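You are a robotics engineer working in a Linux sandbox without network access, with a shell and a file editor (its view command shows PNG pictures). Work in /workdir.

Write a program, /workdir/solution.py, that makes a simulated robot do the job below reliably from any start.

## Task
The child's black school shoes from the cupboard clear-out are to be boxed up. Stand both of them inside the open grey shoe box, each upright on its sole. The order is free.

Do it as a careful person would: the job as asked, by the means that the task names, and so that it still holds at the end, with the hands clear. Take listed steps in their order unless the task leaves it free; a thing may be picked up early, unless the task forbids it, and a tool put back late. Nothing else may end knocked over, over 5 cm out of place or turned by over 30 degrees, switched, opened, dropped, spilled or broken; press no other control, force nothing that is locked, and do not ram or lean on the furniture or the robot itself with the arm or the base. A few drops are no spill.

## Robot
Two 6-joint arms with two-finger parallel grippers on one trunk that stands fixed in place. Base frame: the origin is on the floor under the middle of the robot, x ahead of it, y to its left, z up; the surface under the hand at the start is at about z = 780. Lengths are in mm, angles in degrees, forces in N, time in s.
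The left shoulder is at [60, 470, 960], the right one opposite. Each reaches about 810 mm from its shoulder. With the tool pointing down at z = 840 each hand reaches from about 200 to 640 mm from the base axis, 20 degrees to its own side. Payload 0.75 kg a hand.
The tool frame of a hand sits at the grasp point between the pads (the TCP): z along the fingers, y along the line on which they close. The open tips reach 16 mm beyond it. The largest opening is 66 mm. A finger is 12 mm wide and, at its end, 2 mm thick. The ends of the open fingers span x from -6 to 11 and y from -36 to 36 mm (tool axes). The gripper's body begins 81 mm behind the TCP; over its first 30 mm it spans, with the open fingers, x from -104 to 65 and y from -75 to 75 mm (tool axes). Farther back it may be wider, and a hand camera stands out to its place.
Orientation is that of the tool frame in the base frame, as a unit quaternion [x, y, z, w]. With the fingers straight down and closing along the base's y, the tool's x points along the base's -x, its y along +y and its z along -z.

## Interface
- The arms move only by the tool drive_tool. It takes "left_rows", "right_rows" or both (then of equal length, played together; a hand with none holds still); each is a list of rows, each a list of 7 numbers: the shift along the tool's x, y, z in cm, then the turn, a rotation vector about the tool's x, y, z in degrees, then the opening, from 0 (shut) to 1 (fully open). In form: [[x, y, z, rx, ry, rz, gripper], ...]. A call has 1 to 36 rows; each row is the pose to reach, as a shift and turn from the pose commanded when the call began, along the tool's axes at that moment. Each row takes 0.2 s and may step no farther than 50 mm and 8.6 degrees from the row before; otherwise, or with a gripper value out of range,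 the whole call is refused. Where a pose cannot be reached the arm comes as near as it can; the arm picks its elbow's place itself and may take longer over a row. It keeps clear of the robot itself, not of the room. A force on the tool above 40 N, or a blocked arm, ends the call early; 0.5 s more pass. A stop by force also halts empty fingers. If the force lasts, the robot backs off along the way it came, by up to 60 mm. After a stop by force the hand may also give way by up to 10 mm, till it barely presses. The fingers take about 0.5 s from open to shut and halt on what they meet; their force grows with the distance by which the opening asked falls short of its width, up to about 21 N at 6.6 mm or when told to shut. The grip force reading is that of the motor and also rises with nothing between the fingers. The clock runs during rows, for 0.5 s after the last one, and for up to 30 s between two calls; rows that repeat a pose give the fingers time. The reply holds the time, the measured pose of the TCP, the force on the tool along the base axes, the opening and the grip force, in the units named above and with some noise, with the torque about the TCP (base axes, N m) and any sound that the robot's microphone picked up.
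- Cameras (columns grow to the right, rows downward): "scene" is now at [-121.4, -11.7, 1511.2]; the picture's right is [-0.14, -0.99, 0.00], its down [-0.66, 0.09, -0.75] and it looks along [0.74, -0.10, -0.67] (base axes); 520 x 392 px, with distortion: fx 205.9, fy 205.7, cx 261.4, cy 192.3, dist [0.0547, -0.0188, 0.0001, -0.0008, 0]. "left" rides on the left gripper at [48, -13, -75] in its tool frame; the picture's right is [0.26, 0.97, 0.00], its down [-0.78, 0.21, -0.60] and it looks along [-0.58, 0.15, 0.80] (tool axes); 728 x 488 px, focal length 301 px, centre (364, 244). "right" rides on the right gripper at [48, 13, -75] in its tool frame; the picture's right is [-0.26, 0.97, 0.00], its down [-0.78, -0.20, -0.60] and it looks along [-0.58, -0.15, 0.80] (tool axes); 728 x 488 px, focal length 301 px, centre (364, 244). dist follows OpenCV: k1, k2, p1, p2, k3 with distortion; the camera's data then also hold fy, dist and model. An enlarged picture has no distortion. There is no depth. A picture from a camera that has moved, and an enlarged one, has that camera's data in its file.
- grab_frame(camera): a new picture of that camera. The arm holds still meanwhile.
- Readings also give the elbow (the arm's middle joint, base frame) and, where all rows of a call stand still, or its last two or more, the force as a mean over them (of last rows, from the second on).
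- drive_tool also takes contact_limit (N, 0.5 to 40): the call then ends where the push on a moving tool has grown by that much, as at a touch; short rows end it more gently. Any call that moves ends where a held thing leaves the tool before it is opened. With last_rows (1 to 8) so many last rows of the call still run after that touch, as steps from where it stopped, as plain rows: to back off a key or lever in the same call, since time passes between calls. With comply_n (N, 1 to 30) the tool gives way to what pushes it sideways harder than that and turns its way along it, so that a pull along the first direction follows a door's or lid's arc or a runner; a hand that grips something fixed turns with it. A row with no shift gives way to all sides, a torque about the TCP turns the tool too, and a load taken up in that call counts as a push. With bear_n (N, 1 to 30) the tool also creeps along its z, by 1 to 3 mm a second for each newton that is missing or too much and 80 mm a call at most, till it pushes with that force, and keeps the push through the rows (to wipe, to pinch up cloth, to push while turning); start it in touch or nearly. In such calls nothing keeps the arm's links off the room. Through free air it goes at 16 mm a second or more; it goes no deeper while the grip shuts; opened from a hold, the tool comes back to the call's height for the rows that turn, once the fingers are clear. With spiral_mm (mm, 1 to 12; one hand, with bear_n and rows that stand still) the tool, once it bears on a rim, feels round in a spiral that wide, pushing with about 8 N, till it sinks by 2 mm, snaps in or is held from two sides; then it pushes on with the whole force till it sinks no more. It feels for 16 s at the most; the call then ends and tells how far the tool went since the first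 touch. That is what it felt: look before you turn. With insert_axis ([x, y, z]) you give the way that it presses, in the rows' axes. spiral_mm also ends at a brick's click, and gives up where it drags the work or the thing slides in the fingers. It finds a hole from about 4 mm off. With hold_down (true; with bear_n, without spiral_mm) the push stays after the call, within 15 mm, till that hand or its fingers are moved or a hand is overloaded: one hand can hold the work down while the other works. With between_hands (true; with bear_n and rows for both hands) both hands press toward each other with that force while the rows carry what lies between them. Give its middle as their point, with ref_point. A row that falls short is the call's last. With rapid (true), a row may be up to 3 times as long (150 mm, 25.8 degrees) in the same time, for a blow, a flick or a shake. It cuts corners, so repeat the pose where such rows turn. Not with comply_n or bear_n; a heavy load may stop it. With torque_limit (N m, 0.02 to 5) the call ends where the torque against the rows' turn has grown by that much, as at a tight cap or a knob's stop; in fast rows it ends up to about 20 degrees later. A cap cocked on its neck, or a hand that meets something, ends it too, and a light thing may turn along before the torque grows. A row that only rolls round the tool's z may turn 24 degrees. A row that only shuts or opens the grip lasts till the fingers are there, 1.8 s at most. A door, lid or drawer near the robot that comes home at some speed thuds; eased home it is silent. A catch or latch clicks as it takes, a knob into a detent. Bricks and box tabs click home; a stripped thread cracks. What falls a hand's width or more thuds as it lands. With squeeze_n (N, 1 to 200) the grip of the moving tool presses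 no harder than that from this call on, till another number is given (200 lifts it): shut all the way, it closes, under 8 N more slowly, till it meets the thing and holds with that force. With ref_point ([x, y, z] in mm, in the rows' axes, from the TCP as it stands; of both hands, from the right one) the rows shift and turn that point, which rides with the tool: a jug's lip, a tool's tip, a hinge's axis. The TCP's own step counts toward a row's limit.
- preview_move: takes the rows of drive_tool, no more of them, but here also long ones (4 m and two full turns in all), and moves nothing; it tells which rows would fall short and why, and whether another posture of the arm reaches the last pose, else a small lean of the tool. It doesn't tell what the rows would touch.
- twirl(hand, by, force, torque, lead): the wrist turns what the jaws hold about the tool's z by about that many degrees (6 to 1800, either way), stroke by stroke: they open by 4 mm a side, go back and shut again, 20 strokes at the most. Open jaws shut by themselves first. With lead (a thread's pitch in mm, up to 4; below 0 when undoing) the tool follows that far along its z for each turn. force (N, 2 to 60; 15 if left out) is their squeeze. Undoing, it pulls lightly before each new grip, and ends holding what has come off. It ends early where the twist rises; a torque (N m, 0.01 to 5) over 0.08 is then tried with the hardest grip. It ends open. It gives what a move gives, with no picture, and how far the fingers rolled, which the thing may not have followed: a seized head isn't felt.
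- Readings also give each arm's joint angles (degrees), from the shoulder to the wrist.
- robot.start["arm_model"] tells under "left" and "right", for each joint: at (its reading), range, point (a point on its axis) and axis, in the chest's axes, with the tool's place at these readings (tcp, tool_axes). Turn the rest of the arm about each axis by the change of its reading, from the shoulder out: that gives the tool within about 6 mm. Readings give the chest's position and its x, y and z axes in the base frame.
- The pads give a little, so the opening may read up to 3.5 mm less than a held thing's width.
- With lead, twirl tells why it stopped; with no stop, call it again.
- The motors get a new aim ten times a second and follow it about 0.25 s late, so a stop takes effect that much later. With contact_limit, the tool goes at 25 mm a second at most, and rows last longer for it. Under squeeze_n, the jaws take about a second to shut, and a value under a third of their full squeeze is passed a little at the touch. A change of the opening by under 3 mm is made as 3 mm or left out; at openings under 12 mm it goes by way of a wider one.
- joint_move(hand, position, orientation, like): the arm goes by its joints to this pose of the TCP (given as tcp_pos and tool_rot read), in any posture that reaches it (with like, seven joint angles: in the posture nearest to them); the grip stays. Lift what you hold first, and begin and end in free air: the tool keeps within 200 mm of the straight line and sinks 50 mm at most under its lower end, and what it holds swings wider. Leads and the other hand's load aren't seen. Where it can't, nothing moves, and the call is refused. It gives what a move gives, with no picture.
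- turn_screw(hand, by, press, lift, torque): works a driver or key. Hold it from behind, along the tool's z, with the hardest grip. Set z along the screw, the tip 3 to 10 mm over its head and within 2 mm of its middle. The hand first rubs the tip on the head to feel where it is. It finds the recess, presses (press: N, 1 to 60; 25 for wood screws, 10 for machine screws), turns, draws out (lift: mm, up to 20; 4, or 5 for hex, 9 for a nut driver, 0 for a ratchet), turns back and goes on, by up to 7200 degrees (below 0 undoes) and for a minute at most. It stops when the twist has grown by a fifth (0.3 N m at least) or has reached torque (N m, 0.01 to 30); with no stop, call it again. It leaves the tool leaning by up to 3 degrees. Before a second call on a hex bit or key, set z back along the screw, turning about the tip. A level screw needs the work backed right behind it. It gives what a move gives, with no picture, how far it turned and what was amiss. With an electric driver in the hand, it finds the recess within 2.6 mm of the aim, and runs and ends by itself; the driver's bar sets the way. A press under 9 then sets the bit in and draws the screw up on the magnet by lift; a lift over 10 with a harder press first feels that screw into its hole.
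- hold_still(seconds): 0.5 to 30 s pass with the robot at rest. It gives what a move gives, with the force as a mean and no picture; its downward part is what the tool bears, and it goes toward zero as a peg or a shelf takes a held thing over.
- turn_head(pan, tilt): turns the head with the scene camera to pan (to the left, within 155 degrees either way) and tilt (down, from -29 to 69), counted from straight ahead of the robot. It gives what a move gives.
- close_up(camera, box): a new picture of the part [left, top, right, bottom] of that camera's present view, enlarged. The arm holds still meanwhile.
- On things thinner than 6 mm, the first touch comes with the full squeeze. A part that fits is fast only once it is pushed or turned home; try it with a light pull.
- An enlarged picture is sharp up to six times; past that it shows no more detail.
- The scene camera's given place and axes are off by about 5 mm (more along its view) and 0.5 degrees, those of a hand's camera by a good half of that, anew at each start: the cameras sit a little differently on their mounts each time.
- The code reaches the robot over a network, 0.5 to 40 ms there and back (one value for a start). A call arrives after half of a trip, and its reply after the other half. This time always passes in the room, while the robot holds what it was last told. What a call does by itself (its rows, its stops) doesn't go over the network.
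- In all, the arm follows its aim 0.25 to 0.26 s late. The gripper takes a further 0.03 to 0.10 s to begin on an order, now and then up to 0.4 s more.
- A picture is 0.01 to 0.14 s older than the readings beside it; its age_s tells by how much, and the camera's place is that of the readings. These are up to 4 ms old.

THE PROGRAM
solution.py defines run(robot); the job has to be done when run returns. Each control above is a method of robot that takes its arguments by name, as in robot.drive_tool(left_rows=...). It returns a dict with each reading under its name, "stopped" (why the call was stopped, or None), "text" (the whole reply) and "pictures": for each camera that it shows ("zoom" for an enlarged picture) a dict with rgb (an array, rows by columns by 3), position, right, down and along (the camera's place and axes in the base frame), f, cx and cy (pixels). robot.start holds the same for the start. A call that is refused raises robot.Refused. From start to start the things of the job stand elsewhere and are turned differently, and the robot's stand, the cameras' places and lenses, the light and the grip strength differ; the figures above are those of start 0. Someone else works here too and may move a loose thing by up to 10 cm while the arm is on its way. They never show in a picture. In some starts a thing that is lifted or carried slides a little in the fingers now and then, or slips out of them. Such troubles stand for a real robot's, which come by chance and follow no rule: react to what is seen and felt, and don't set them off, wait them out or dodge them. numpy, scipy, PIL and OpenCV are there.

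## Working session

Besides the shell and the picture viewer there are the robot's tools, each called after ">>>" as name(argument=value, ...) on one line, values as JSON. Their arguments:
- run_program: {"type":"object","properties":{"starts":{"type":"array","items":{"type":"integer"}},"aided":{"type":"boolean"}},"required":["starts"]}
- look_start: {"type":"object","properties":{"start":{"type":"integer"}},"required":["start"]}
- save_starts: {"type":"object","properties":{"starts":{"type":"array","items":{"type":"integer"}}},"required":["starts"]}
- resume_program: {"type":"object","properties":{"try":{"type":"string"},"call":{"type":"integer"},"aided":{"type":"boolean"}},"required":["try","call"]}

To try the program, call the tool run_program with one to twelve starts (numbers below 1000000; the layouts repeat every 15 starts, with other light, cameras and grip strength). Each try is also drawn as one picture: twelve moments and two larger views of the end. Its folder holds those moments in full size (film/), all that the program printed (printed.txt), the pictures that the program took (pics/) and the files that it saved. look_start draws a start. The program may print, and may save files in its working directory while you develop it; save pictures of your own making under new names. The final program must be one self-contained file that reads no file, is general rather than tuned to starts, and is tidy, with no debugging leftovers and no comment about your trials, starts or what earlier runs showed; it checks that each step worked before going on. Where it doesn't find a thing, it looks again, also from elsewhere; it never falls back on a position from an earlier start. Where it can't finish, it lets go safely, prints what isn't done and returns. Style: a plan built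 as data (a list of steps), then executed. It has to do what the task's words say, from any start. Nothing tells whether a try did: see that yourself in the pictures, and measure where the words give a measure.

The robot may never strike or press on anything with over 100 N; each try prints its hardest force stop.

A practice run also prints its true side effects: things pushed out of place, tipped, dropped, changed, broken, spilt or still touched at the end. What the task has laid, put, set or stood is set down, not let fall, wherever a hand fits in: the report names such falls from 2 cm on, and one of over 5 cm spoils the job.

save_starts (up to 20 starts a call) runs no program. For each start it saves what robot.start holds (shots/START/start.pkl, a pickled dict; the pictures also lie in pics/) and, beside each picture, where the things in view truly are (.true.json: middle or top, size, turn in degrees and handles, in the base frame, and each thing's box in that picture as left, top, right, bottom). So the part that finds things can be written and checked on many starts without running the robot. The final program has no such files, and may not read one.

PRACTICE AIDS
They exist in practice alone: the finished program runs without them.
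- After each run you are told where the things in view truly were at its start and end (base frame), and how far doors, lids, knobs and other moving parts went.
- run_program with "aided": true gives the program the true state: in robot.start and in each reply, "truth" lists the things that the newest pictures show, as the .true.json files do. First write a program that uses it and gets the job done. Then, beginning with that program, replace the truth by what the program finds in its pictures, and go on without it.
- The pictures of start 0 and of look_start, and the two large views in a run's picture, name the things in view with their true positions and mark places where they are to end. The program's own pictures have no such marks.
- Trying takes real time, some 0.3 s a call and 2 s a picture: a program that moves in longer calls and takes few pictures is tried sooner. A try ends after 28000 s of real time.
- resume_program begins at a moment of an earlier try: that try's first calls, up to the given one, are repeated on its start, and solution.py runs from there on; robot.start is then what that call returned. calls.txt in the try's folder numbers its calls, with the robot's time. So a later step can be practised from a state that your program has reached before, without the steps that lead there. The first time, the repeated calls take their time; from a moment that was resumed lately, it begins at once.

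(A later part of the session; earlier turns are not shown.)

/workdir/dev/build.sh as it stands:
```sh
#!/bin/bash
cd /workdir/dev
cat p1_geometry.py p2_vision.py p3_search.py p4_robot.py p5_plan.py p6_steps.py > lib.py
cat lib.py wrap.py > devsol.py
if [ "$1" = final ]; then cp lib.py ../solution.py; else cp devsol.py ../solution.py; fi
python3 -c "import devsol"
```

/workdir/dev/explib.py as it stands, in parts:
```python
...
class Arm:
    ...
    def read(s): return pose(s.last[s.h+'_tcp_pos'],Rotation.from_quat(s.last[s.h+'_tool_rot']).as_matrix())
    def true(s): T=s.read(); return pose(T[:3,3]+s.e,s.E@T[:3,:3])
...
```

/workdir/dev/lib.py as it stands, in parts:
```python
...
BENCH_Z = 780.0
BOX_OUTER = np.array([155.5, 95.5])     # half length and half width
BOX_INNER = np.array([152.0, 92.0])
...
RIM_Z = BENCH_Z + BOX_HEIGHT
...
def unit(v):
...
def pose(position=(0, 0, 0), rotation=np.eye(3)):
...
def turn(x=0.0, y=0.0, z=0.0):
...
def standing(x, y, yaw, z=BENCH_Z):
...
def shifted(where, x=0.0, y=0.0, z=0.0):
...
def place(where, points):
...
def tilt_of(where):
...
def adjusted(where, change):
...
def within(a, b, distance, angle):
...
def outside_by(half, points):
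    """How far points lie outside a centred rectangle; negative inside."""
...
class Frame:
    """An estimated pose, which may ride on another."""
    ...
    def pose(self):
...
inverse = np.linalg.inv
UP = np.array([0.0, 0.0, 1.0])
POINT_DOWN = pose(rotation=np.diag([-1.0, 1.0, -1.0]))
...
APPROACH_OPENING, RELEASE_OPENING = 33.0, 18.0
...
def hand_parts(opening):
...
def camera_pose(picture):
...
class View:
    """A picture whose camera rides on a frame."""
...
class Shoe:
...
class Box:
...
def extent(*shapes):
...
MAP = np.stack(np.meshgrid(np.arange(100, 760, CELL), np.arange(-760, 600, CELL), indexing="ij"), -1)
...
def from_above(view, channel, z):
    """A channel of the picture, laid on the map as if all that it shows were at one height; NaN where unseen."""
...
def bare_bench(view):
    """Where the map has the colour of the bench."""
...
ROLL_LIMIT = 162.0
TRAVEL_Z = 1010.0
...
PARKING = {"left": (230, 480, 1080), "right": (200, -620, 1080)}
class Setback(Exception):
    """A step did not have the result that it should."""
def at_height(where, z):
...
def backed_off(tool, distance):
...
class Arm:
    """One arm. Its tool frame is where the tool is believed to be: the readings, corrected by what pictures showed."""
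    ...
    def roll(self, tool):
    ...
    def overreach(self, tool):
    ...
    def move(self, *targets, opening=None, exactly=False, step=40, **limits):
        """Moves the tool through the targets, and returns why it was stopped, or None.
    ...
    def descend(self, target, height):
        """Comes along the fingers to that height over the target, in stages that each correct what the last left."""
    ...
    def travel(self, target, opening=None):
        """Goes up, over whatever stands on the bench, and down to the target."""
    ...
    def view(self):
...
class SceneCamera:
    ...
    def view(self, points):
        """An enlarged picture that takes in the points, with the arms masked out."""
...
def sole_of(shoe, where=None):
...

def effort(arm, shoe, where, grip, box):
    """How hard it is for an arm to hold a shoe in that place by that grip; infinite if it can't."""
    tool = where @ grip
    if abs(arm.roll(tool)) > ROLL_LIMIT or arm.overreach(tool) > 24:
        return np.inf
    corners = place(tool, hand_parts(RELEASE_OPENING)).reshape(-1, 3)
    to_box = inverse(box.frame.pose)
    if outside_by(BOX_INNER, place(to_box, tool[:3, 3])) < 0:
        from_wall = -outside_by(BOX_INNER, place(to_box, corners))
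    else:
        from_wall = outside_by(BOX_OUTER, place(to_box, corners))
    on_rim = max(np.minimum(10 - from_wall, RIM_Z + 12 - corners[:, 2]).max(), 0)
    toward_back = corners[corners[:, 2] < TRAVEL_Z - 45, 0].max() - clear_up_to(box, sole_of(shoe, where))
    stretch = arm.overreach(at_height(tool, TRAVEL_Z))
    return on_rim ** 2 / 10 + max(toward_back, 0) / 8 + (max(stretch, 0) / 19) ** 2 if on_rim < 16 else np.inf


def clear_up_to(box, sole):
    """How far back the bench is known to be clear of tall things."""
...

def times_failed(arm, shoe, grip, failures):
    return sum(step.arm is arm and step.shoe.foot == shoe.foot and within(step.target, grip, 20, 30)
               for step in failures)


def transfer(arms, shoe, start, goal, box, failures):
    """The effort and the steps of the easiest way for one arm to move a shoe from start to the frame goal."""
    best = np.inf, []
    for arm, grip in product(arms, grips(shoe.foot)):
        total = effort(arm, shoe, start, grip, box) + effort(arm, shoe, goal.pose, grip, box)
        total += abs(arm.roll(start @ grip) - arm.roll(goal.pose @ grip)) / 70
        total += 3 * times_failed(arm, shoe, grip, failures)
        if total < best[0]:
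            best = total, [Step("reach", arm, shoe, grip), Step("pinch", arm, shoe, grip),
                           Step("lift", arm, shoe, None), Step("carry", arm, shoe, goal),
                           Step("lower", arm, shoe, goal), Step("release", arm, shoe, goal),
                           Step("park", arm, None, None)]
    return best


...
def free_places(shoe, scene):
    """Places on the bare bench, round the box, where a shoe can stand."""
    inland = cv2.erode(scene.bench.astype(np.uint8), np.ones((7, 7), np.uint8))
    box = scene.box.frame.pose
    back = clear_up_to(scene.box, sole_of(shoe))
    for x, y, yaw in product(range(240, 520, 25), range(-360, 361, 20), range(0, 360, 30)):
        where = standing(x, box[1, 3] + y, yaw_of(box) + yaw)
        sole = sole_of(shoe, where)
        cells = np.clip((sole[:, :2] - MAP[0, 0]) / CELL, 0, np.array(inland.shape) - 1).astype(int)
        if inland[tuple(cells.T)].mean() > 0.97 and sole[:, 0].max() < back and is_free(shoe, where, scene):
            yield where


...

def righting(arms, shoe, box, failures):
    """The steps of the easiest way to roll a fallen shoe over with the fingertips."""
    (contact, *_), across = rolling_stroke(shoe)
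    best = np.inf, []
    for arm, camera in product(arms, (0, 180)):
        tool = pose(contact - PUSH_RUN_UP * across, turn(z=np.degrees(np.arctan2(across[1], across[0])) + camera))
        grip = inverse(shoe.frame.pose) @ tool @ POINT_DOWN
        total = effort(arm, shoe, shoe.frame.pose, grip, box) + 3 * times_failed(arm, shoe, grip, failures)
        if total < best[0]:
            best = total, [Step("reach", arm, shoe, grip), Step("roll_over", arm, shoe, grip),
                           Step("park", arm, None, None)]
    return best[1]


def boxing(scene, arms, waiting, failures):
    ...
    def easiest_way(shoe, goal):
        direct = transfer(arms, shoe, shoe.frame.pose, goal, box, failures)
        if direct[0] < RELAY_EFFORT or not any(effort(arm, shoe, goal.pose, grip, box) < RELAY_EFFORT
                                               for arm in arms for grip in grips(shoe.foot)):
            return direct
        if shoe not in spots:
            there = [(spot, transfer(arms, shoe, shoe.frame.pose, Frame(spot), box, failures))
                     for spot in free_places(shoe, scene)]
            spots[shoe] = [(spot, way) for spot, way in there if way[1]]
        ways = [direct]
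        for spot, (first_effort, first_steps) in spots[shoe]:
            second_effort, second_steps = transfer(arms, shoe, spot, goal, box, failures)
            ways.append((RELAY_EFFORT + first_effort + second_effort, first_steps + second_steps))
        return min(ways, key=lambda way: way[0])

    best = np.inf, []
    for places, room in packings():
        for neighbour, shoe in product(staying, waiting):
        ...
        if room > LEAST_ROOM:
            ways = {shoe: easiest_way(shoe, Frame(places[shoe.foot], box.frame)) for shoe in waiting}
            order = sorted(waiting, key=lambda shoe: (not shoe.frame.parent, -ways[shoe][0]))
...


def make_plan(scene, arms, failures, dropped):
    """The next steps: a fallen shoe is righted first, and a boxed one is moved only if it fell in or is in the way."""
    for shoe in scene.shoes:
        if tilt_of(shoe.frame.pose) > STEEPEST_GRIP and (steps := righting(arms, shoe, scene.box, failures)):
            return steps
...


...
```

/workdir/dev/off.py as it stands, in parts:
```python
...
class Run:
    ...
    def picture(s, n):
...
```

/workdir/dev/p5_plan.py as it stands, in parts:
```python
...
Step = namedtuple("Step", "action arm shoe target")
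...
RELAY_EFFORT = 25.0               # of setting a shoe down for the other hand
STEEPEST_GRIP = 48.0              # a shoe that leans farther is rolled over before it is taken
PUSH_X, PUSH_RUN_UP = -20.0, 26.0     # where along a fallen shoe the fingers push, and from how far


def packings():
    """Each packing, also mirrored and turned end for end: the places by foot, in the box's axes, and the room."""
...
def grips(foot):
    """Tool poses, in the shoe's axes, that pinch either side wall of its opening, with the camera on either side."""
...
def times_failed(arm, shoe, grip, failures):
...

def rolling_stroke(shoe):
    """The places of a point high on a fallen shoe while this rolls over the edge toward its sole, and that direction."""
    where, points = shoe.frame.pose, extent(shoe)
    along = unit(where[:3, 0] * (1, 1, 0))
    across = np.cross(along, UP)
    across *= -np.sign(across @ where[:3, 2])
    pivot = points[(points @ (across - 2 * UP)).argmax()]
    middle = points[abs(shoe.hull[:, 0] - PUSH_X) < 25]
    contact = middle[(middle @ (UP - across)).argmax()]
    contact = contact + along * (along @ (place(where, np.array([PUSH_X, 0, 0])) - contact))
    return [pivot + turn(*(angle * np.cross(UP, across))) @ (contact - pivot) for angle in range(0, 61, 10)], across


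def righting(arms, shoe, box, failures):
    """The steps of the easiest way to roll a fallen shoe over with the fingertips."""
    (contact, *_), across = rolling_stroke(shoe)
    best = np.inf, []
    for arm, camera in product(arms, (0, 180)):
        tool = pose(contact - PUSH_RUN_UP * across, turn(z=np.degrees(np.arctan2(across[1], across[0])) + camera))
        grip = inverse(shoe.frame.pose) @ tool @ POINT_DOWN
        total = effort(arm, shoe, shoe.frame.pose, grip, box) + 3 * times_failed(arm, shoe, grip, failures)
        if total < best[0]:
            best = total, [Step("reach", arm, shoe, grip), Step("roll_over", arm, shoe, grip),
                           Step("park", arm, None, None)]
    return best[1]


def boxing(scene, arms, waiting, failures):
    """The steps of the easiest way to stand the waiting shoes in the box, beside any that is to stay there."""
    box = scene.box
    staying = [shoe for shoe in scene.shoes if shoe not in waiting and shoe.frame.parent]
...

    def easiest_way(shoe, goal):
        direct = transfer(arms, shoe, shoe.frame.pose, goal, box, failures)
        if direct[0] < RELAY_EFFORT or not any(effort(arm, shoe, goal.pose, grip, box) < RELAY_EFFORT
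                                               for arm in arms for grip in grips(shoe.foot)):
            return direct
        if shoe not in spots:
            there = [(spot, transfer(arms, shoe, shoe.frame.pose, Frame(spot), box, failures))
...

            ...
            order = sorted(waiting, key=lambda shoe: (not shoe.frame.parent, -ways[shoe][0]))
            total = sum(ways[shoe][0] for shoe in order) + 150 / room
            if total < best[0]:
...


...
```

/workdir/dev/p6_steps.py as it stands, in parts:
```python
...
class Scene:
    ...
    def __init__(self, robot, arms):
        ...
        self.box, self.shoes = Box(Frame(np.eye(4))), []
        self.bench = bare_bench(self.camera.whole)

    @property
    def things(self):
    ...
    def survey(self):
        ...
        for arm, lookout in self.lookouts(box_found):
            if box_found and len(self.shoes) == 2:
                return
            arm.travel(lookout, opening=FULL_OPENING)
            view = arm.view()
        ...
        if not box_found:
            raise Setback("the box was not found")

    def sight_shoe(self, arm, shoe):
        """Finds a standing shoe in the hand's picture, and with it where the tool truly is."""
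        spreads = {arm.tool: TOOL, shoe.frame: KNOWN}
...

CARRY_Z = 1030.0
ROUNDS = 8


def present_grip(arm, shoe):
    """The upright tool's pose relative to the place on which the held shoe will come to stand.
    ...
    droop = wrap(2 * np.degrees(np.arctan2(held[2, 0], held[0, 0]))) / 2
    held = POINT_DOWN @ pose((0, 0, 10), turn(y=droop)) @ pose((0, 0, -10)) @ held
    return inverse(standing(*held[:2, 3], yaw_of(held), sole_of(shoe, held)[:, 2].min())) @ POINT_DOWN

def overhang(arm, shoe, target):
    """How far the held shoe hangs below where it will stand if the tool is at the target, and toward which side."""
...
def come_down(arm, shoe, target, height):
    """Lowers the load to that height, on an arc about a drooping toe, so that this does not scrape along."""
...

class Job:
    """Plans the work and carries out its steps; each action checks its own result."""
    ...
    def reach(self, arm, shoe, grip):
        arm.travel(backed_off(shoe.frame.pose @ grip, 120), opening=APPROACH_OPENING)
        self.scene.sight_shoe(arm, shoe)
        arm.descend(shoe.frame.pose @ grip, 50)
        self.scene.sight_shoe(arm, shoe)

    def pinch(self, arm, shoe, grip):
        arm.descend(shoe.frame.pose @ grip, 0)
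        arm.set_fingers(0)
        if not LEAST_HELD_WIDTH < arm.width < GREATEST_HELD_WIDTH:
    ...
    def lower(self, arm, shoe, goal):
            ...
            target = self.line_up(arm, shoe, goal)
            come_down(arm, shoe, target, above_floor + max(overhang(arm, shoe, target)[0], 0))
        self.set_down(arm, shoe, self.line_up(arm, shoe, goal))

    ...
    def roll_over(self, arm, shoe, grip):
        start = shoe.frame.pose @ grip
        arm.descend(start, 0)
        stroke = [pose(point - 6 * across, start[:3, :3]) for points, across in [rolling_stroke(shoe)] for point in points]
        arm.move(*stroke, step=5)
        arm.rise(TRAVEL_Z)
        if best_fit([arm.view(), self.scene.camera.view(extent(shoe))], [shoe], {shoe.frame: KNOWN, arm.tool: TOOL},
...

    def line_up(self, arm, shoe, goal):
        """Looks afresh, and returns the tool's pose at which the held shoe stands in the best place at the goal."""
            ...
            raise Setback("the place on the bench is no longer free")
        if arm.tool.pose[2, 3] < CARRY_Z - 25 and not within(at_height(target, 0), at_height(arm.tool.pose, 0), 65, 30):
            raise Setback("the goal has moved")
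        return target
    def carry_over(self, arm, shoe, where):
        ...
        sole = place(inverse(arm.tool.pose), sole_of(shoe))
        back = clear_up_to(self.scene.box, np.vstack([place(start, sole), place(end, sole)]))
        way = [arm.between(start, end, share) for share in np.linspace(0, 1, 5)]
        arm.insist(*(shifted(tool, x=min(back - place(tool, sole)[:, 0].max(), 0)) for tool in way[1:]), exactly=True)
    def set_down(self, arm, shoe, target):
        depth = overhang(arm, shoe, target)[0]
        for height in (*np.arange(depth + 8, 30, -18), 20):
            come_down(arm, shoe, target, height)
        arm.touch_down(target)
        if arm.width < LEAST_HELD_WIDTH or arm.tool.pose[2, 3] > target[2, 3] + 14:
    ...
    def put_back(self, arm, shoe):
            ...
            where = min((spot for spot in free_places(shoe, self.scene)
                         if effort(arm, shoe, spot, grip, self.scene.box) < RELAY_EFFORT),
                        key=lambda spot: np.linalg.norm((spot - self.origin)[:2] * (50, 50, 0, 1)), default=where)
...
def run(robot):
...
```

View /workdir/dev/a.png

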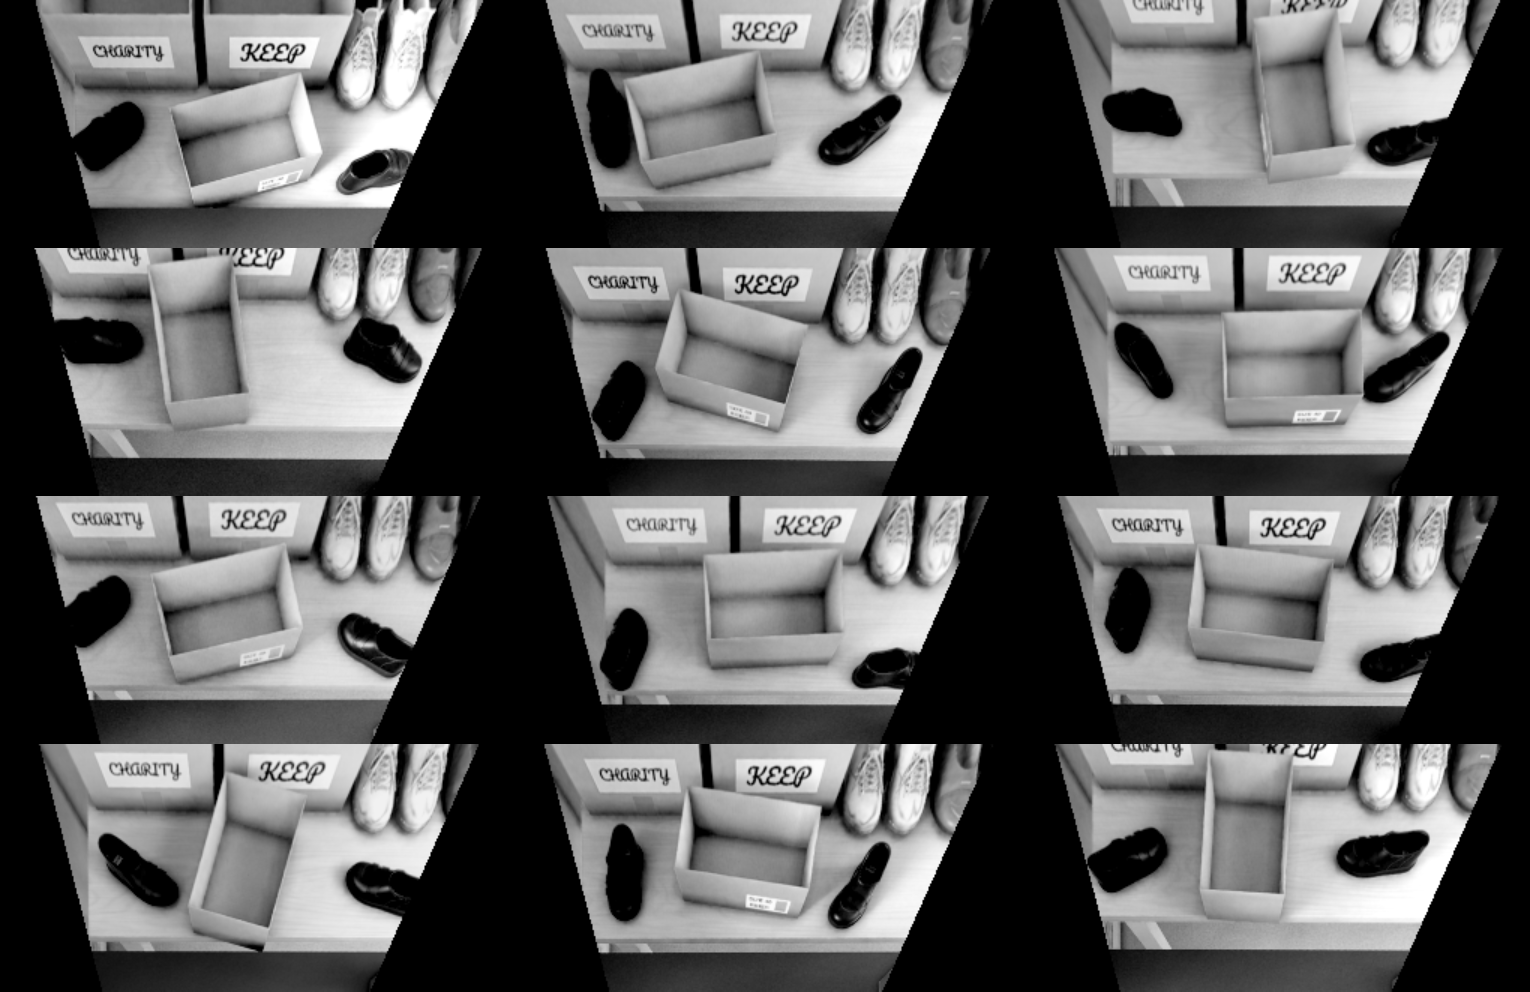

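```bash
cd /workdir/dev; cat > t.py <<'E'
from off import *
import os
XC={0:570,1:620,2:570,3:620,4:520,5:520,6:570,7:620,8:620,9:570,10:570,11:570,12:570,13:570,14:570}
def back_line(view):
    red = from_above(view, view.red, BENCH_Z)
    shadow = np.minimum(np.roll(red, 6, 0), np.roll(red, -6, 0)) - red
    prof=np.nanmean(np.clip(shadow,-0.1,0.25)[:, (MAP[0,:,1]>-450)&(MAP[0,:,1]<350)],1)
    return prof
for d in sorted(glob.glob('/workdir/runs/0*')):
    if not os.path.exists(d+'/log.pkl') or int(d.split('/')[-1][:3])<9: continue
    R=Run(d.split('/')[-1]); s=int(d.split('start')[-1])
    for kind in ('grab_frame','close_up'):
        ns=[i for i,l in enumerate(R.log) if l[0]==kind and l[2].get('camera')=='scene']
        if not ns or ns[0] not in R.files or '013' in d: continue
        p=R.picture(ns[0]); v=View(p,Frame(camera_pose(p)),camera_pose(p))
        prof=back_line(v); xs=MAP[:,0,0]; prof=np.nan_to_num(prof,nan=-1); prof[(xs<440)|(xs>720)]=-1
        k=prof.argmax(); q=prof.copy(); q[abs(xs-xs[k])<25]=-1
        print(s,kind[:4],xs[k]-XC[s%15],'%.2f %.2f'%(prof[k],q.max()),xs[q.argmax()]-XC[s%15],end=' | ')
    print()
E
python3 t.py 2>&1 | grep -v Warn | grep -v nanmean
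```

```text
1 grab 8.0 0.06 0.03 -148.0 | 1 clos 4.0 0.09 0.03 -148.0 | 
14 grab 18.0 0.08 0.04 118.0 | 14 clos 18.0 0.10 0.03 118.0 | 
2 grab -2.0 0.06 0.05 102.0 | 2 clos -2.0 0.08 0.06 102.0 | 
3 grab 100.0 0.03 0.02 -4.0 | 3 clos -4.0 0.03 0.02 88.0 | 
4 grab 36.0 0.04 0.03 112.0 | 4 clos 20.0 0.09 0.02 112.0 | 
9 grab 18.0 0.01 0.00 118.0 | 9 clos 18.0 0.03 0.01 98.0 | 
14 grab 18.0 0.08 0.04 118.0 | 14 clos 18.0 0.10 0.03 122.0 | 
2 grab -2.0 0.06 0.05 102.0 | 2 clos -2.0 0.08 0.06 98.0 | 
3 grab 100.0 0.03 0.01 -4.0 | 3 clos -8.0 0.03 0.02 88.0 | 
9 grab 18.0 0.01 0.00 114.0 | 9 clos 18.0 0.03 0.01 98.0 | 
2 grab 2.0 0.07 0.05 102.0 | 2 clos -2.0 0.08 0.06 98.0 | 
3 grab 100.0 0.03 0.01 -8.0 | 3 clos -8.0 0.03 0.02 88.0 | 
9 grab 18.0 0.01 -0.00 118.0 | 9 clos 18.0 0.03 0.00 110.0 | 
2 grab 2.0 0.06 0.05 102.0 | 2 clos -2.0 0.08 0.06 102.0 | 
3 grab 100.0 0.03 0.01 -4.0 | 3 clos -8.0 0.04 0.02 88.0 | 
9 grab 18.0 0.01 0.01 114.0 | 9 clos 18.0 0.03 0.01 98.0 | 

20 grab 8.0 0.07 0.02 100.0 | 20 clos 8.0 0.11 0.02 164.0 | 
21 grab 10.0 0.03 -0.00 -102.0 | 21 clos 6.0 0.06 0.00 -106.0 | 
22 grab 20.0 0.05 0.01 -140.0 | 22 clos 20.0 0.09 -0.00 -144.0 | 
23 grab 12.0 0.04 -0.01 -148.0 | 23 clos 8.0 0.07 -0.00 -148.0 | 
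24 grab 94.0 0.02 0.00 -2.0 | 24 clos -2.0 0.05 0.01 70.0 | 
25 grab 30.0 0.05 0.03 -102.0 | 25 clos 26.0 0.12 0.06 -98.0 | 
26 grab 26.0 0.04 0.00 122.0 | 26 clos 22.0 0.08 0.00 142.0 | 
27 grab 10.0 0.04 0.04 -82.0 | 27 clos -82.0 0.06 0.05 6.0 | 
28 grab 118.0 0.02 -0.00 46.0 | 28 clos 114.0 0.02 0.01 6.0 | 
29 grab 18.0 0.08 0.04 126.0 | 29 clos 14.0 0.10 0.04 122.0 | 
30 grab 106.0 0.02 -0.00 10.0 | 30 clos 6.0 0.03 0.01 82.0 | 
31 grab 24.0 0.06 0.03 -132.0 | 31 clos 20.0 0.09 0.02 -132.0 | 
```

```bash
cd /workdir/dev; cat tplan.py
```

```text
from off import *
import time
class R: pass
def scene_for(s):
    st=pickle.load(open(f'/workdir/shots/{s}/start.pkl','rb')); r=R(); r.start=st
    T=json.load(open(f'/workdir/shots/{s}/pics/000_scene.true.json')); T=T if isinstance(T,list) else T['things']
    sc=R(); b=[t for t in T if t['name']=='shoe box'][0]; c=b.get('centre') or b.get('top')
    sc.box=Box(Frame(standing(*c[:2],b['yaw'])))
    sc.shoes=[Shoe(Frame(standing(*t['centre'][:2],t['yaw'])),1 if t['centre'][1]>c[1] else -1) for t in T if t['name']=='school shoe']
    p=st['pictures']['scene']; cp=camera_pose(p)
    sc.bench=outside_by(np.array([200,520]),MAP-(c[0]+30,c[1]-60))<0
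    return sc,[Arm(r,h) for h in PARKING]
if __name__=='__main__':
  for s in range(15):
    try: sc,arms=scene_for(s)
    except Exception as e: print(s,'no',e); continue
    for gh in map(float,sys.argv[1:]):
        lib.GRIP_HEIGHT=gh; t=time.time(); plan=make_plan(sc,arms,[]); out=[]
        for st in plan:
            if st.action=='reach': grip=st.target
            if st.action=='carry':
                tool=st.target.pose@grip; c=place(tool,hand_parts(18)).reshape(-1,3); fw=-outside_by(BOX_INNER,place(inverse(sc.box.frame.pose),c))
                rim=np.minimum(10-fw,RIM_Z+12-c[:,2]).max() if st.target.parent else -99
                out.append(f"{st.arm.hand[0]}{st.shoe.foot:+d} y{grip[1,3]:.0f} {'heel' if grip[0,0]<0 else 'toe'} at {st.target.own[:2,3].round()} {yaw_of(st.target.own):.0f} over {st.arm.overreach(tool):.0f} rim {rim:.0f}")
        print(s,gh,len(sc.shoes),' | '.join(out),'%.1fs'%(time.time()-t))
```

```bash
cd /workdir/dev; mkdir -p old2; cp p*.py old2/; python3 - <<'E'
import re
s=open('p5_plan.py').read()
a=s.index('def effort('); b=s.index('def times_failed')
s=s[:a]+'''def beyond(back, tool):
    """How far the hand reaches, at the height of tall things, past the line up to which the bench is clear."""
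    corners = place(tool, hand_parts(RELEASE_OPENING)[4:]).reshape(-1, 3)
    return max(corners[corners[:, 2] < TRAVEL_Z - 45, 0].max(initial=back) - back, 0)


def stooped(tool, back):
    """The pose, leaning toward the robot as far as it must to keep the hand's body off the things at the back."""
    for lean in range(0, 36, 5):
        leaning = adjusted(tool, pose(rotation=turn(y=-lean)))
        if beyond(back, leaning) < 15:
            break
    return leaning


def effort(arm, where, grip, scene):
    """How hard it is for an arm to hold a shoe in that place by that grip; infinite if it can't."""
    tool = where @ grip
    if abs(arm.roll(tool)) > ROLL_LIMIT or arm.overreach(tool) > 24:
        return np.inf
    corners = place(tool, hand_parts(RELEASE_OPENING)).reshape(-1, 3)
    to_box = inverse(scene.box.frame.pose)
    if outside_by(BOX_INNER, place(to_box, tool[:3, 3])) < 0:
        from_wall = -outside_by(BOX_INNER, place(to_box, corners))
    else:
        from_wall = outside_by(BOX_OUTER, place(to_box, corners))
    on_rim = max(np.minimum(10 - from_wall, RIM_Z + 12 - corners[:, 2]).max(), 0)
    stretch = max(arm.overreach(at_height(tool, TRAVEL_Z)), 0)
    return on_rim ** 2 / 10 + beyond(scene.back, tool) / 8 + (stretch / 19) ** 2 if on_rim < 16 else np.inf


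'''+s[b:]
s=s.replace("def transfer(arms, shoe, start, goal, box, failures)","def transfer(arms, shoe, start, goal, scene, failures)")
s=s.replace("effort(arm, shoe, start, grip, box) + effort(arm, shoe, goal.pose, grip, box)","effort(arm, start, grip, scene) + effort(arm, goal.pose, grip, scene)")
s=s.replace("    back = clear_up_to(scene.box, sole_of(shoe))\n","")
s=s.replace("sole[:, 0].max() < back and","sole[:, 0].max() < scene.back and")
s=s.replace("def righting(arms, shoe, box, failures)","def righting(arms, shoe, scene, failures)")
s=s.replace("effort(arm, shoe, shoe.frame.pose, grip, box)","effort(arm, shoe.frame.pose, grip, scene)")
s=s.replace("goal, box, failures","goal, scene, failures").replace("Frame(spot), box, failures","Frame(spot), scene, failures")
s=s.replace("effort(arm, shoe, goal.pose, grip, box)","effort(arm, goal.pose, grip, scene)")
s=s.replace("    box = scene.box\n    staying","    staying").replace("Frame(places[shoe.foot], box.frame)","Frame(places[shoe.foot], scene.box.frame)")
s=s.replace("righting(arms, shoe, scene.box, failures)","righting(arms, shoe, scene, failures)")
open('p5_plan.py','w').write(s)
E
grep -n "box" p5_plan.py | grep -v scene.box | head -20
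cat > tplan.py <<'E'
from off import *
import time
class R: pass
def scene_for(s):
    st=pickle.load(open(f'/workdir/shots/{s}/start.pkl','rb')); r=R(); r.start=st
    T=json.load(open(f'/workdir/shots/{s}/pics/000_scene.true.json')); T=T if isinstance(T,list) else T['things']
    sc=R(); b=[t for t in T if t['name']=='shoe box'][0]; c=b.get('centre') or b.get('top')
    sc.box=Box(Frame(standing(*c[:2],b['yaw'])))
    sc.shoes=[Shoe(Frame(standing(*t['centre'][:2],t['yaw'])),1 if t['centre'][1]>c[1] else -1) for t in T if t['name']=='school shoe']
    sc.bench=outside_by(np.array([200,520]),MAP-(c[0]+30,c[1]-60))<0
    sc.back=extent(sc.box,*sc.shoes)[:,0].max()
    return sc,[Arm(r,h) for h in PARKING]
if __name__=='__main__':
  for s in range(15):
        sc,arms=scene_for(s)
        t=time.time(); plan=make_plan(sc,arms,[],set()); out=[]
        for st in plan:
            if st.action=='reach': grip=st.target; lean=tilt_of(stooped(st.shoe.frame.pose@grip,sc.back)@POINT_DOWN)
            if st.action=='carry':
                tool=st.target.pose@grip; c=place(tool,hand_parts(18)).reshape(-1,3); fw=-outside_by(BOX_INNER,place(inverse(sc.box.frame.pose),c))
                rim=np.minimum(10-fw,RIM_Z+12-c[:,2]).max() if st.target.parent else -99
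                out.append(f"{st.arm.hand[0]}{st.shoe.foot:+d} lean {lean:.0f} over {st.arm.overreach(tool):.0f} rim {rim:.0f} bey {beyond(sc.back,tool):.0f}")
        print(s,round(sc.back),' | '.join(out),'%.1fs'%(time.time()-t))
E
cat p1_geometry.py p2_vision.py p3_search.py p4_robot.py p5_plan.py > lib.py; python3 tplan.py
```

```text
7:# Good places for the right and the left shoe in the box (x, y, yaw), and the room that they leave all round.
18:    """Each packing, also mirrored and turned end for end: the places by foot, in the box's axes, and the room."""
28:def is_boxed(shoe, box):
29:    in_box = inverse(box.frame.pose) @ shoe.frame.pose
30:    return (outside_by(BOX_INNER, sole_of(shoe, in_box)).max() < 8 and tilt_of(in_box) < 8
31:            and in_box[2, 3] < BOX_FLOOR + 8)
35:    """The place near start, in the box's axes, that keeps a shoe farthest from the walls and its neighbour."""
76:    if outside_by(BOX_INNER, place(to_box, tool[:3, 3])) < 0:
77:        from_wall = -outside_by(BOX_INNER, place(to_box, corners))
79:        from_wall = outside_by(BOX_OUTER, place(to_box, corners))
106:    """Whether a shoe could stand there on the bench, clear of the box and the other shoe."""
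114:    """Places on the bare bench, round the box, where a shoe can stand."""
118:        where = standing(x, box[1, 3] + y, yaw_of(box) + yaw)
152:def boxing(scene, arms, waiting, failures):
153:    """The steps of the easiest way to stand the waiting shoes in the box, beside any that is to stay there."""
186:    """The next steps: a fallen shoe is righted first, and a boxed one is moved only if it fell in or is in the way."""
193:        if steps := boxing(scene, arms, shoes, failures):
0 529 r-1 lean 0 over -5 rim 0 bey 0 | l+1 lean 0 over -51 rim 3 bey 0 6.3s
1 591 r-1 lean 0 over -9 rim 0 bey 0 | l+1 lean 0 over -37 rim 0 bey 0 11.4s
2 554 l+1 lean 0 over -107 rim -99 bey 0 | r+1 lean 0 over -117 rim 0 bey 0 | r-1 lean 0 over -121 rim 0 bey 0 10.7s
3 586 l+1 lean 0 over 1 rim 0 bey 0 | r-1 lean 0 over -11 rim 0 bey 0 9.5s
4 433 l+1 lean 0 over -73 rim 3 bey 0 | r-1 lean 0 over -70 rim 0 bey 5 2.4s
5 467 r-1 lean 0 over -59 rim 0 bey 0 | l+1 lean 0 over -67 rim 0 bey 0 1.6s
6 516 l+1 lean 0 over -54 rim 0 bey 0 | r-1 lean 0 over -34 rim 3 bey 0 5.3s
7 593 l+1 lean 0 over -75 rim -99 bey 0 | r+1 lean 0 over -104 rim 0 bey 0 | r-1 lean 0 over -63 rim 0 bey 0 13.4s
8 603 r-1 lean 0 over -2 rim 0 bey 0 | l+1 lean 0 over -40 rim 0 bey 0 9.4s
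9 539 l+1 lean 0 over -18 rim 0 bey 0 | r-1 lean 0 over -55 rim 0 bey 0 4.3s
10 526 l+1 lean 0 over -14 rim 3 bey 0 | r-1 lean 0 over -85 rim 0 bey 0 5.1s
11 509 l+1 lean 0 over -16 rim 0 bey 0 | r-1 lean 0 over -40 rim 0 bey 0 3.0s
12 500 l+1 lean 0 over -28 rim 3 bey 0 | r-1 lean 0 over -45 rim 0 bey 0 3.6s
13 540 l+1 lean 0 over 14 rim 0 bey 0 | r-1 lean 0 over -30 rim 0 bey 0 6.5s
14 550 l+1 lean 0 over -20 rim 0 bey 0 | r-1 lean 0 over -44 rim 0 bey 0 8.3s
```

```bash
cd /workdir/dev; python3 - <<'E'
s=open('p5_plan.py').read()
s=s.replace("""    corners = place(tool, hand_parts(RELEASE_OPENING)[4:]).reshape(-1, 3)
""","""    corners = place(tool, BODY_CORNERS)
""")
s=s.replace("corners = place(tool, hand_parts(RELEASE_OPENING)).reshape(-1, 3)","corners = place(tool, HAND_CORNERS)")
s=s.replace("""PUSH_X, PUSH_RUN_UP = -20.0, 26.0     # where along a fallen shoe the fingers push, and from how far
""","""PUSH_X, PUSH_RUN_UP = -20.0, 26.0     # where along a fallen shoe the fingers push, and from how far
HAND_CORNERS = hand_parts(RELEASE_OPENING).reshape(-1, 3)
BODY_CORNERS = HAND_CORNERS[HAND_CORNERS[:, 2] < -60]
""")
a=s.index('def rolling_stroke'); b=s.index('def boxing')
s=s[:a]+'''def rolling_stroke(shoe):
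    """The way of fingertips that roll a fallen shoe over its lower edge, toward its sole."""
    where, points = shoe.frame.pose, extent(shoe)
    along = unit(where[:3, 0] * (1, 1, 0))
    across = np.cross(along, UP)
    across *= -np.sign(across @ where[:3, 2])
    pivot = points[(points @ (across - 2 * UP)).argmax()]
    middle = points[abs(shoe.hull[:, 0] - PUSH_X) < 25]
    contact = middle[(middle @ (UP - across)).argmax()]
    contact = contact + along * (along @ (place(where, np.array([PUSH_X, 0, 0])) - contact))
    arc = [pivot + turn(*(angle * np.cross(UP, across))) @ (contact - pivot) for angle in range(0, 61, 10)]
    return np.array([contact - PUSH_RUN_UP * across, *(point - 6 * across for point in arc)])


def righting(arms, shoe, scene, failures):
    """The steps of the easiest way to roll a fallen shoe over; none if it could go over the bench's edge."""
    stroke = rolling_stroke(shoe)
    x, y, _ = stroke[1] - stroke[0]
    best = np.inf, []
    for arm, camera in product(arms, (0, 180)):
        tool = pose(stroke[0], turn(z=np.degrees(np.arctan2(y, x)) + camera)) @ POINT_DOWN
        grip = inverse(shoe.frame.pose) @ tool
        total = effort(arm, shoe.frame.pose, grip, scene) + 3 * times_failed(arm, shoe, grip, failures)
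        if total < best[0] and stroke[-1, 0] > scene.front + 30:
            best = total, [Step("reach", arm, shoe, grip), Step("roll_over", arm, shoe, grip),
                           Step("park", arm, None, None)]
    return best[1]


'''+s[b:]
open('p5_plan.py','w').write(s)

s=open('p6_steps.py').read()
s=s.replace("""        self.bench = bare_bench(self.camera.whole)
""","""        self.bench = bare_bench(self.camera.whole)
        self.front, self.back = np.inf, -np.inf     # the bench is clear as far as the box or a shoe has stood on it
""")
s=s.replace("""            if box_found and len(self.shoes) == 2:
                return
""","""            if box_found and len(self.shoes) == 2:
                break
""")
s=s.replace("""            raise Setback("the box was not found")
""","""            raise Setback("the box was not found")
        depths = extent(*self.things)[:, 0]
        self.front, self.back = min(self.front, depths.min()), max(self.back, depths.max())
""")
a=s.index('def overhang'); b=s.index('class Job')
s=s[:a]+'''def lowest_point(arm, shoe, target):
    """Where the held shoe's lowest point lies from the tool, if this is turned as at the target."""
    sole = place(target @ inverse(arm.tool.pose), sole_of(shoe))
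    return sole[sole[:, 2].argmin()] - target[:3, 3]


def overhang(arm, shoe, target):
    """How far the held shoe hangs below where it will stand."""
    return max(-lowest_point(arm, shoe, target)[2] - present_grip(arm, shoe)[2, 3], 0)


def on_arc(arm, shoe, target, height):
    """The target, shifted for a tool at that height over it, so that a drooping toe need not scrape along."""
    toe = lowest_point(arm, shoe, target) + PIVOT * UP
    heights = present_grip(arm, shoe)[2, 3] - PIVOT + np.array([0, np.clip(height, 0, overhang(arm, shoe, target))])
    level, raised = np.sqrt(np.maximum(toe @ toe - heights ** 2, 0))
    return shifted(target, *(unit(toe[:2]) * (level - raised)))


'''+s[b:]
s=s.replace("pose((0, 0, 10), turn(y=droop)) @ pose((0, 0, -10))","pose((0, 0, PIVOT), turn(y=droop)) @ pose((0, 0, -PIVOT))")
s=s.replace("CARRY_Z = 1030.0\nROUNDS = 8\n","CARRY_Z = 1030.0\nPIVOT = 10.0                      # how far beyond the grasp point a held shoe turns on the fingertips\nROUNDS = 14\n")
s=s.replace("""        arm.travel(backed_off(shoe.frame.pose @ grip, 120), opening=APPROACH_OPENING)
        self.scene.sight_shoe(arm, shoe)
        arm.descend(shoe.frame.pose @ grip, 50)
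""","""        arm.travel(backed_off(self.grip_pose(shoe, grip), 120), opening=APPROACH_OPENING)
        self.scene.sight_shoe(arm, shoe)
        arm.descend(self.grip_pose(shoe, grip), 50)
""")
s=s.replace("        arm.descend(shoe.frame.pose @ grip, 0)\n","        arm.descend(self.grip_pose(shoe, grip), 0)\n")
s=s.replace("""            come_down(arm, shoe, target, above_floor + max(overhang(arm, shoe, target)[0], 0))
""","""            height = above_floor + overhang(arm, shoe, target)
            arm.descend(on_arc(arm, shoe, target, height), height)
""")
s=s.replace("""        start = shoe.frame.pose @ grip
        arm.descend(start, 0)
        stroke = [pose(point - 6 * across, start[:3, :3]) for points, across in [rolling_stroke(shoe)] for point in points]
        arm.move(*stroke, step=5)
""","""        start = self.grip_pose(shoe, grip)
        arm.descend(start, 0)
        arm.move(*(pose(point, start[:3, :3]) for point in rolling_stroke(shoe)[1:]), step=5)
""")
s=s.replace("""    def line_up(self""","""    def grip_pose(self, shoe, grip):
        return stooped(shoe.frame.pose @ grip, self.scene.back)

    def line_up(self""")
s=s.replace("""        if arm.tool.pose[2, 3] < CARRY_Z - 25 and not within(at_height(target, 0), at_height(arm.tool.pose, 0), 65, 30):
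""","""        tool = arm.tool.pose
        passing = at_height(on_arc(arm, shoe, target, tool[2, 3] - target[2, 3]), tool[2, 3])
        if (place(tool, lowest_point(arm, shoe, tool) @ tool[:3, :3]))[2] < RIM_Z and not within(passing, tool, 45, 30):
""")
s=s.replace("""        if (place(tool, lowest_point(arm, shoe, tool) @ tool[:3, :3]))[2] < RIM_Z and""","""        if sole_of(shoe)[:, 2].min() < RIM_Z and""")
s=s.replace("""        back = clear_up_to(self.scene.box, np.vstack([place(start, sole), place(end, sole)]))
""","""        back = max(self.scene.back, place(start, sole)[:, 0].max(), place(end, sole)[:, 0].max())
""")
s=s.replace("""        depth = overhang(arm, shoe, target)[0]
        for height in (*np.arange(depth + 8, 30, -18), 20):
            come_down(arm, shoe, target, height)
""","""        for height in (*np.arange(overhang(arm, shoe, target) + 4, 28, -14), 20):
            arm.descend(on_arc(arm, shoe, target, height), height)
""")
s=s.replace("effort(arm, shoe, spot, grip, self.scene.box)","effort(arm, spot, grip, self.scene)")
open('p6_steps.py','w').write(s)
s=open('tplan.py').read()
s=s.replace("    return sc,","    sc.front=extent(sc.box,*sc.shoes)[:,0].min()\n    return sc,")
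open('tplan.py','w').write(s)
E
./build.sh; python3 - <<'E'
import sys; sys.path.insert(0,'/workdir/dev')
from tplan import *
import cProfile
sc,arms=scene_for(8)
cProfile.run('make_plan(sc,arms,[],set())','/tmp/p')
import pstats; pstats.Stats('/tmp/p').sort_stats('cumtime').print_stats(12)
E
```

```text
Fri Dec 25 17:45:24 2026    /tmp/p

         5442574 function calls (5359078 primitive calls) in 10.071 seconds

   Ordered by: cumulative time
   List reduced from 124 to 12 due to restriction <12>

   ncalls  tottime  percall  cumtime  percall filename:lineno(function)
        1    0.000    0.000   10.071   10.071 {built-in method builtins.exec}
        1    0.000    0.000   10.071   10.071 <string>:1(<module>)
        1    0.001    0.001   10.071   10.071 /workdir/dev/lib.py:880(make_plan)
        1    0.002    0.002   10.069   10.069 /workdir/dev/lib.py:847(boxing)
       24    0.024    0.001   10.066    0.419 /workdir/dev/lib.py:852(easiest_way)
     5917    0.399    0.000    9.053    0.002 /workdir/dev/lib.py:783(transfer)
    94712    0.871    0.000    6.813    0.000 /workdir/dev/lib.py:762(effort)
   189384    0.489    0.000    2.092    0.000 /workdir/dev/lib.py:547(roll)
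   134535    0.553    0.000    1.350    0.000 /workdir/dev/lib.py:559(overreach)
      702    0.113    0.000    0.980    0.001 /workdir/dev/lib.py:806(free_places)
   183630    0.937    0.000    0.937    0.000 /workdir/dev/lib.py:98(place)
```

```bash
cd /workdir/dev; python3 - <<'E'
s=open('p5_plan.py').read()
s=s.replace("""    def easiest_way(shoe, goal):
        direct = transfer(arms, shoe, shoe.frame.pose, goal, scene, failures)
        if direct[0] < RELAY_EFFORT or not any(effort(arm, goal.pose, grip, scene) < RELAY_EFFORT
                                               for arm in arms for grip in grips(shoe.foot)):
            return direct
""","""    def easiest_way(shoe, goal, to_beat):
        direct = transfer(arms, shoe, shoe.frame.pose, goal, scene, failures)
        least = RELAY_EFFORT + min(effort(arm, goal.pose, grip, scene) for arm, grip in product(arms, grips(shoe.foot)))
        if least >= min(direct[0], to_beat):
            return direct
""")
s=s.replace("""            ways = {shoe: easiest_way(shoe, Frame(places[shoe.foot], scene.box.frame)) for shoe in waiting}
""","""            cramped = 150 / room
            ways = {shoe: easiest_way(shoe, Frame(places[shoe.foot], scene.box.frame), best[0] - cramped)
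                    for shoe in waiting}
""")
s=s.replace("total = sum(ways[shoe][0] for shoe in order) + 150 / room","total = cramped + sum(ways[shoe][0] for shoe in order)")
open('p5_plan.py','w').write(s)
E
./build.sh; python3 tplan.py
```

```text
0 529 r-1 lean 0 over -5 rim 0 bey 0 | l+1 lean 0 over -51 rim 3 bey 0 1.5s
1 591 r-1 lean 0 over -9 rim 0 bey 0 | l+1 lean 0 over -37 rim 0 bey 0 0.0s
2 554 l+1 lean 0 over -107 rim -99 bey 0 | r+1 lean 0 over -117 rim 0 bey 0 | r-1 lean 0 over -121 rim 0 bey 0 6.1s
3 586 l+1 lean 0 over 1 rim 0 bey 0 | r-1 lean 0 over -11 rim 0 bey 0 4.8s
4 433 l+1 lean 0 over -73 rim 3 bey 0 | r-1 lean 0 over -70 rim 0 bey 5 0.9s
5 467 r-1 lean 0 over -59 rim 0 bey 0 | l+1 lean 0 over -67 rim 0 bey 0 0.1s
6 516 l+1 lean 0 over -54 rim 0 bey 0 | r-1 lean 0 over -34 rim 3 bey 0 2.1s
7 593 l+1 lean 0 over -75 rim -99 bey 0 | r+1 lean 0 over -104 rim 0 bey 0 | r-1 lean 0 over -63 rim 0 bey 0 3.8s
8 603 r-1 lean 0 over -2 rim 0 bey 0 | l+1 lean 0 over -40 rim 0 bey 0 3.7s
9 539 l+1 lean 0 over -18 rim 0 bey 0 | r-1 lean 0 over -55 rim 0 bey 0 0.0s
10 526 l+1 lean 0 over -14 rim 3 bey 0 | r-1 lean 0 over -85 rim 0 bey 0 3.0s
11 509 l+1 lean 0 over -16 rim 0 bey 0 | r-1 lean 0 over -40 rim 0 bey 0 0.0s
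12 500 l+1 lean 0 over -28 rim 3 bey 0 | r-1 lean 0 over -45 rim 0 bey 0 2.9s
13 540 l+1 lean 0 over 14 rim 0 bey 0 | r-1 lean 0 over -30 rim 0 bey 0 1.8s
14 550 l+1 lean 0 over -20 rim 0 bey 0 | r-1 lean 0 over -44 rim 0 bey 0 0.0s
```

>>> resume_program(try="010_start14", call=55, aided=true)

```text
start 14: the program ran to its end; ended at 182 s after 132 calls; force stops 0; side effects: none; picture: runs/015_start14/film.png
truly, at the start (base frame, mm): school shoe middle [386.0, 205.0, 815.0], turned -124.0 degrees; shoe box top [374.0, -62.0, 784.0], turned -16.0 degrees; school shoe middle [355.0, -424.0, 815.0], turned 64.0 degrees; shoe box middle [374.0, -62.0, 838.0], turned -16.0 degrees; trainer middle [645.0, -396.0, 836.0], turned 179.0 degrees; trainer middle [645.0, -509.0, 836.0], turned -178.0 degrees; keep box middle [790.0, -165.0, 865.0], turned -90.0 degrees
truly, at the end (base frame, mm): school shoe middle [332.0, -75.0, 819.0], turned -34.0 degrees; school shoe middle [439.0, -47.0, 819.0], turned -22.0 degrees
Both shoes stand in the box.
```

```bash
cd /workdir/dev; python3 lg.py ../runs/015_start14 8 50 -v | grep -v -E "belief|find_shoes|find_box" | cut -c1-140 | head -60; python3 show.py ../runs/015_start14 9 45
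```

```text
 truth [487, 191, 815] -117 96 [758, 873] in box [0 0] 0 []
 truth [347, -326, 815] 62 0 [780, 850] in box [0 0] 0 []
== reach left 1 [-17 -36.7 84.9] yaw 96.9 tilt 96
 #9 t=56 move/drive left 12 [485.7 185.6 956.8] F [1.5, -2.2, 6.5] w 33.1 0.1
 FIT reach/sight_shoe [10] Shoe 1 0.81 [0.81] [458 203.5 820.5] yaw -123 tilt 96 | d [0.8 0.3 3.8 1.9 -1.4 -0.5] [-0.3 -0.1 -0 -0 0 0.4] 0.0
 #11 t=57.3 move/drive left 3 [488.5 180.5 937 ] F [-3.6, 1.4, 4.2] w 33.1 0.1
 #12 t=58.4 move/drive left 3 [496.8 184.6 918.3] F [-13.6, 9.3, 0] w 33.1 0.2
 #13 t=59.6 move/drive left 3 [508.3 181.7 903.1] F [-12.7, 9.2, 1.1] w 33.1 0.1
 #14 t=60.7 move/drive left 3 [520 182 887.4] F [-13.2, 9.3, 2.5] w 33.1 0.1
 FIT reach/sight_shoe [15] Shoe 1 0.78 [0.78] [458.4 205 820.5] yaw -122.3 tilt 96 | d [-1 -3.3 -2.8 2.3 -1.4 1.8] [0.4 1.5 0 -0 -0 0.7] 0.1
== roll_over left 1 [-17 -36.7 84.9] yaw 96.9 tilt 96
 #16 t=62.1 move/drive left 3 [531.2 186.9 874 ] F [-14.3, 8.7, 2.3] w 33.1 0
 #17 t=63.2 move/drive left 3 [538 189.1 857.1] F [-14.6, 8.9, 3.2] w 33.1 0.1
 #18 t=64.4 move/drive left 3 [547.7 186.6 845.7] F [-15.4, 10.7, 1.7] w 33.1 0
 #19 t=69.1 move/drive left 21 [480.7 223.9 859.6] F [14.5, -9.2, -4.4] w 33.1 0
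 #20 t=71.5 move/drive left 9 [449.8 238.1 863.6] F [13.5, -9.4, -3.3] w 32.8 0
 #21 t=73.2 move/drive left 6 [449 238.9 1002.7] F [0.8, -0.3, -8.8] w 33.1 0
 FIT roll_over [22, 23] Shoe 1 0.07 [0.01, 0.04] [458.4 205 820.5] yaw -122.3 tilt 96 | d [0 0 0 0 0 0] [0 0 0 -0 -0 0] 0.0s
 truth [421, 225, 815] -124 0 [780, 850] in box [-33.9 288.8] -108 ([374, -62], -16)
 #24 t=75.9 move/drive left 10 [229.1 484.8 1081.9] F [11, -0.3, 5.4] w 33.1 0
== plan
== reach left 1 [-45 23.5 43 ] yaw 178 tilt 0
 #32 t=79.7 move/drive left 11 [467.9 253.9 948.9] F [3.5, -1.2, 6.2] w 33.1 0.1
 FIT reach/sight_shoe [33] Shoe 1 0.98 [0.98] [422.4 223.1 780 ] yaw -121.9 tilt 0 | d [-1 -1.9 1.7 -0.5 1.9 -1.4] [0.4 0.9 -0 -0 -0 1.6] 0.
 #34 t=81 move/drive left 3 [467.6 253.3 930.6] F [3.3, -0.6, 6.5] w 33.1 0.1
 #35 t=82.1 move/drive left 3 [467 253.6 912.1] F [2.9, -0.1, 5.4] w 33.1 0
 #36 t=83.3 move/drive left 3 [466.4 254.6 894.3] F [2.8, -0.9, 5.7] w 33.1 0
 #37 t=84.4 move/drive left 3 [468 253.1 875.9] F [2.9, -0.4, 6.2] w 33.1 0.1
 #38 t=85.1 move/drive left 1 [466.5 252.6 870.6] F [3.1, -2.8, 5.7] w 33.1 0.2
 FIT reach/sight_shoe [39] Shoe 1 0.96 [0.96] [422.5 223 780 ] yaw -121.6 tilt 0 | d [-0.2 0.3 -0.3 -0.3 0.1 -0.3] [0.1 -0.1 0 0 -0 0.3] 0.1
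== pinch left 1 [-45 23.5 43 ] yaw 178 tilt 0
 #40 t=86.4 move/drive left 3 [468.4 252.1 852.4] F [3.8, -1.3, 5.8] w 33.1 0
 #41 t=87.5 move/drive left 3 [467.5 254.5 834.3] F [3.1, -2.8, 5.4] w 33.1 0
 #42 t=88.5 move/drive left 2 [469.5 255.8 822 ] F [2.9, -0.8, 6.1] w 33.1 0
 #43 t=89.8 set_fingers/drive left 3 [469.1 255.7 821.1] F [-10.5, 4.7, 5.1] w 3.5 32.9
 FIT pinch [44] Shoe 1 0.88 [0.88] [419.3 226.7 779 ] yaw -123.2 tilt 0.4 | d [-3.1 3.7 -1 0.2 0.4 -1.6] 0.1s
 truth [418, 230, 815] -127 0 [780, 850] in box [-38.2 292.8] -111 ([374, -62], -16)
== lift left 1
 #45 t=92.3 move/drive left 9 [469.4 256.3 1014.9] F [0.4, 1.1, -9.8] w 3.5 33.5
 FIT sight_load/sight_box [47] Box 0.8 [0.8] [376.7 -64.3 780 ] yaw -15.3 tilt 0 | d [0.2 0.1 -0 -0 -0 -0 ] 0.1s
 FIT lift/sight_load [46, 47] Shoe 1 0.81 [0.8, 0.82] [421.7 230.2 972.7] yaw -126 tilt 3.2 | d [4.8 -1 -1 0.6 -0.4 -2.8] [4.8 -0.8 -1 -0.5 
 truth [419, 231, 1010] -127 3 [972, 1049] in box [-37.5 294.1] -111 ([374, -62], -16)
== carry left 1 [-41.2 -27.2 4 ] yaw -16.3 tilt 0
 #48 t=97.4 move/drive left 21 [371 91.5 1045.2] F [-12.5, 14.3, -7.9] w 3.5 32.7
 #49 t=101 move/drive left 15 [298.7 -20.4 1043 ] F [-11.1, 25.4, -12.4] w 3.1 33
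 truth [334, -72, 1036] -32 5 [992, 1081] in box [-35.7 -20.6] -16 ([374, -62], -16)
== lower left 1 [-41.2 -27.2 4 ] yaw -16.3 tilt 0
 FIT sight_goal/sight_load [50, 51] Shoe 1 0.88 [0.81, 0.95] [335.4 -75.8 1001.7] yaw -30.9 tilt 5.4 | d [11.1 -0.7 3 4.8 9 0.2] [7.1 1.5 3.
 FIT line_up/sight_goal [50, 51] Box 0.83 [0.66, 0.88, 0.8, 0.95] [377 -64.6 780 ] yaw -15.3 tilt 0 | d [1.5 -0.1 -3.2 -1.4 -1.4 1 ] [2 -0.1
 truth [334, -72, 1037] -32 5 [993, 1081] in box [-35.7 -20.6] -16 ([374, -62], -16)
[10, 15, 22, 23, 28, 29, 30, 31, 33, 39, 44]
```

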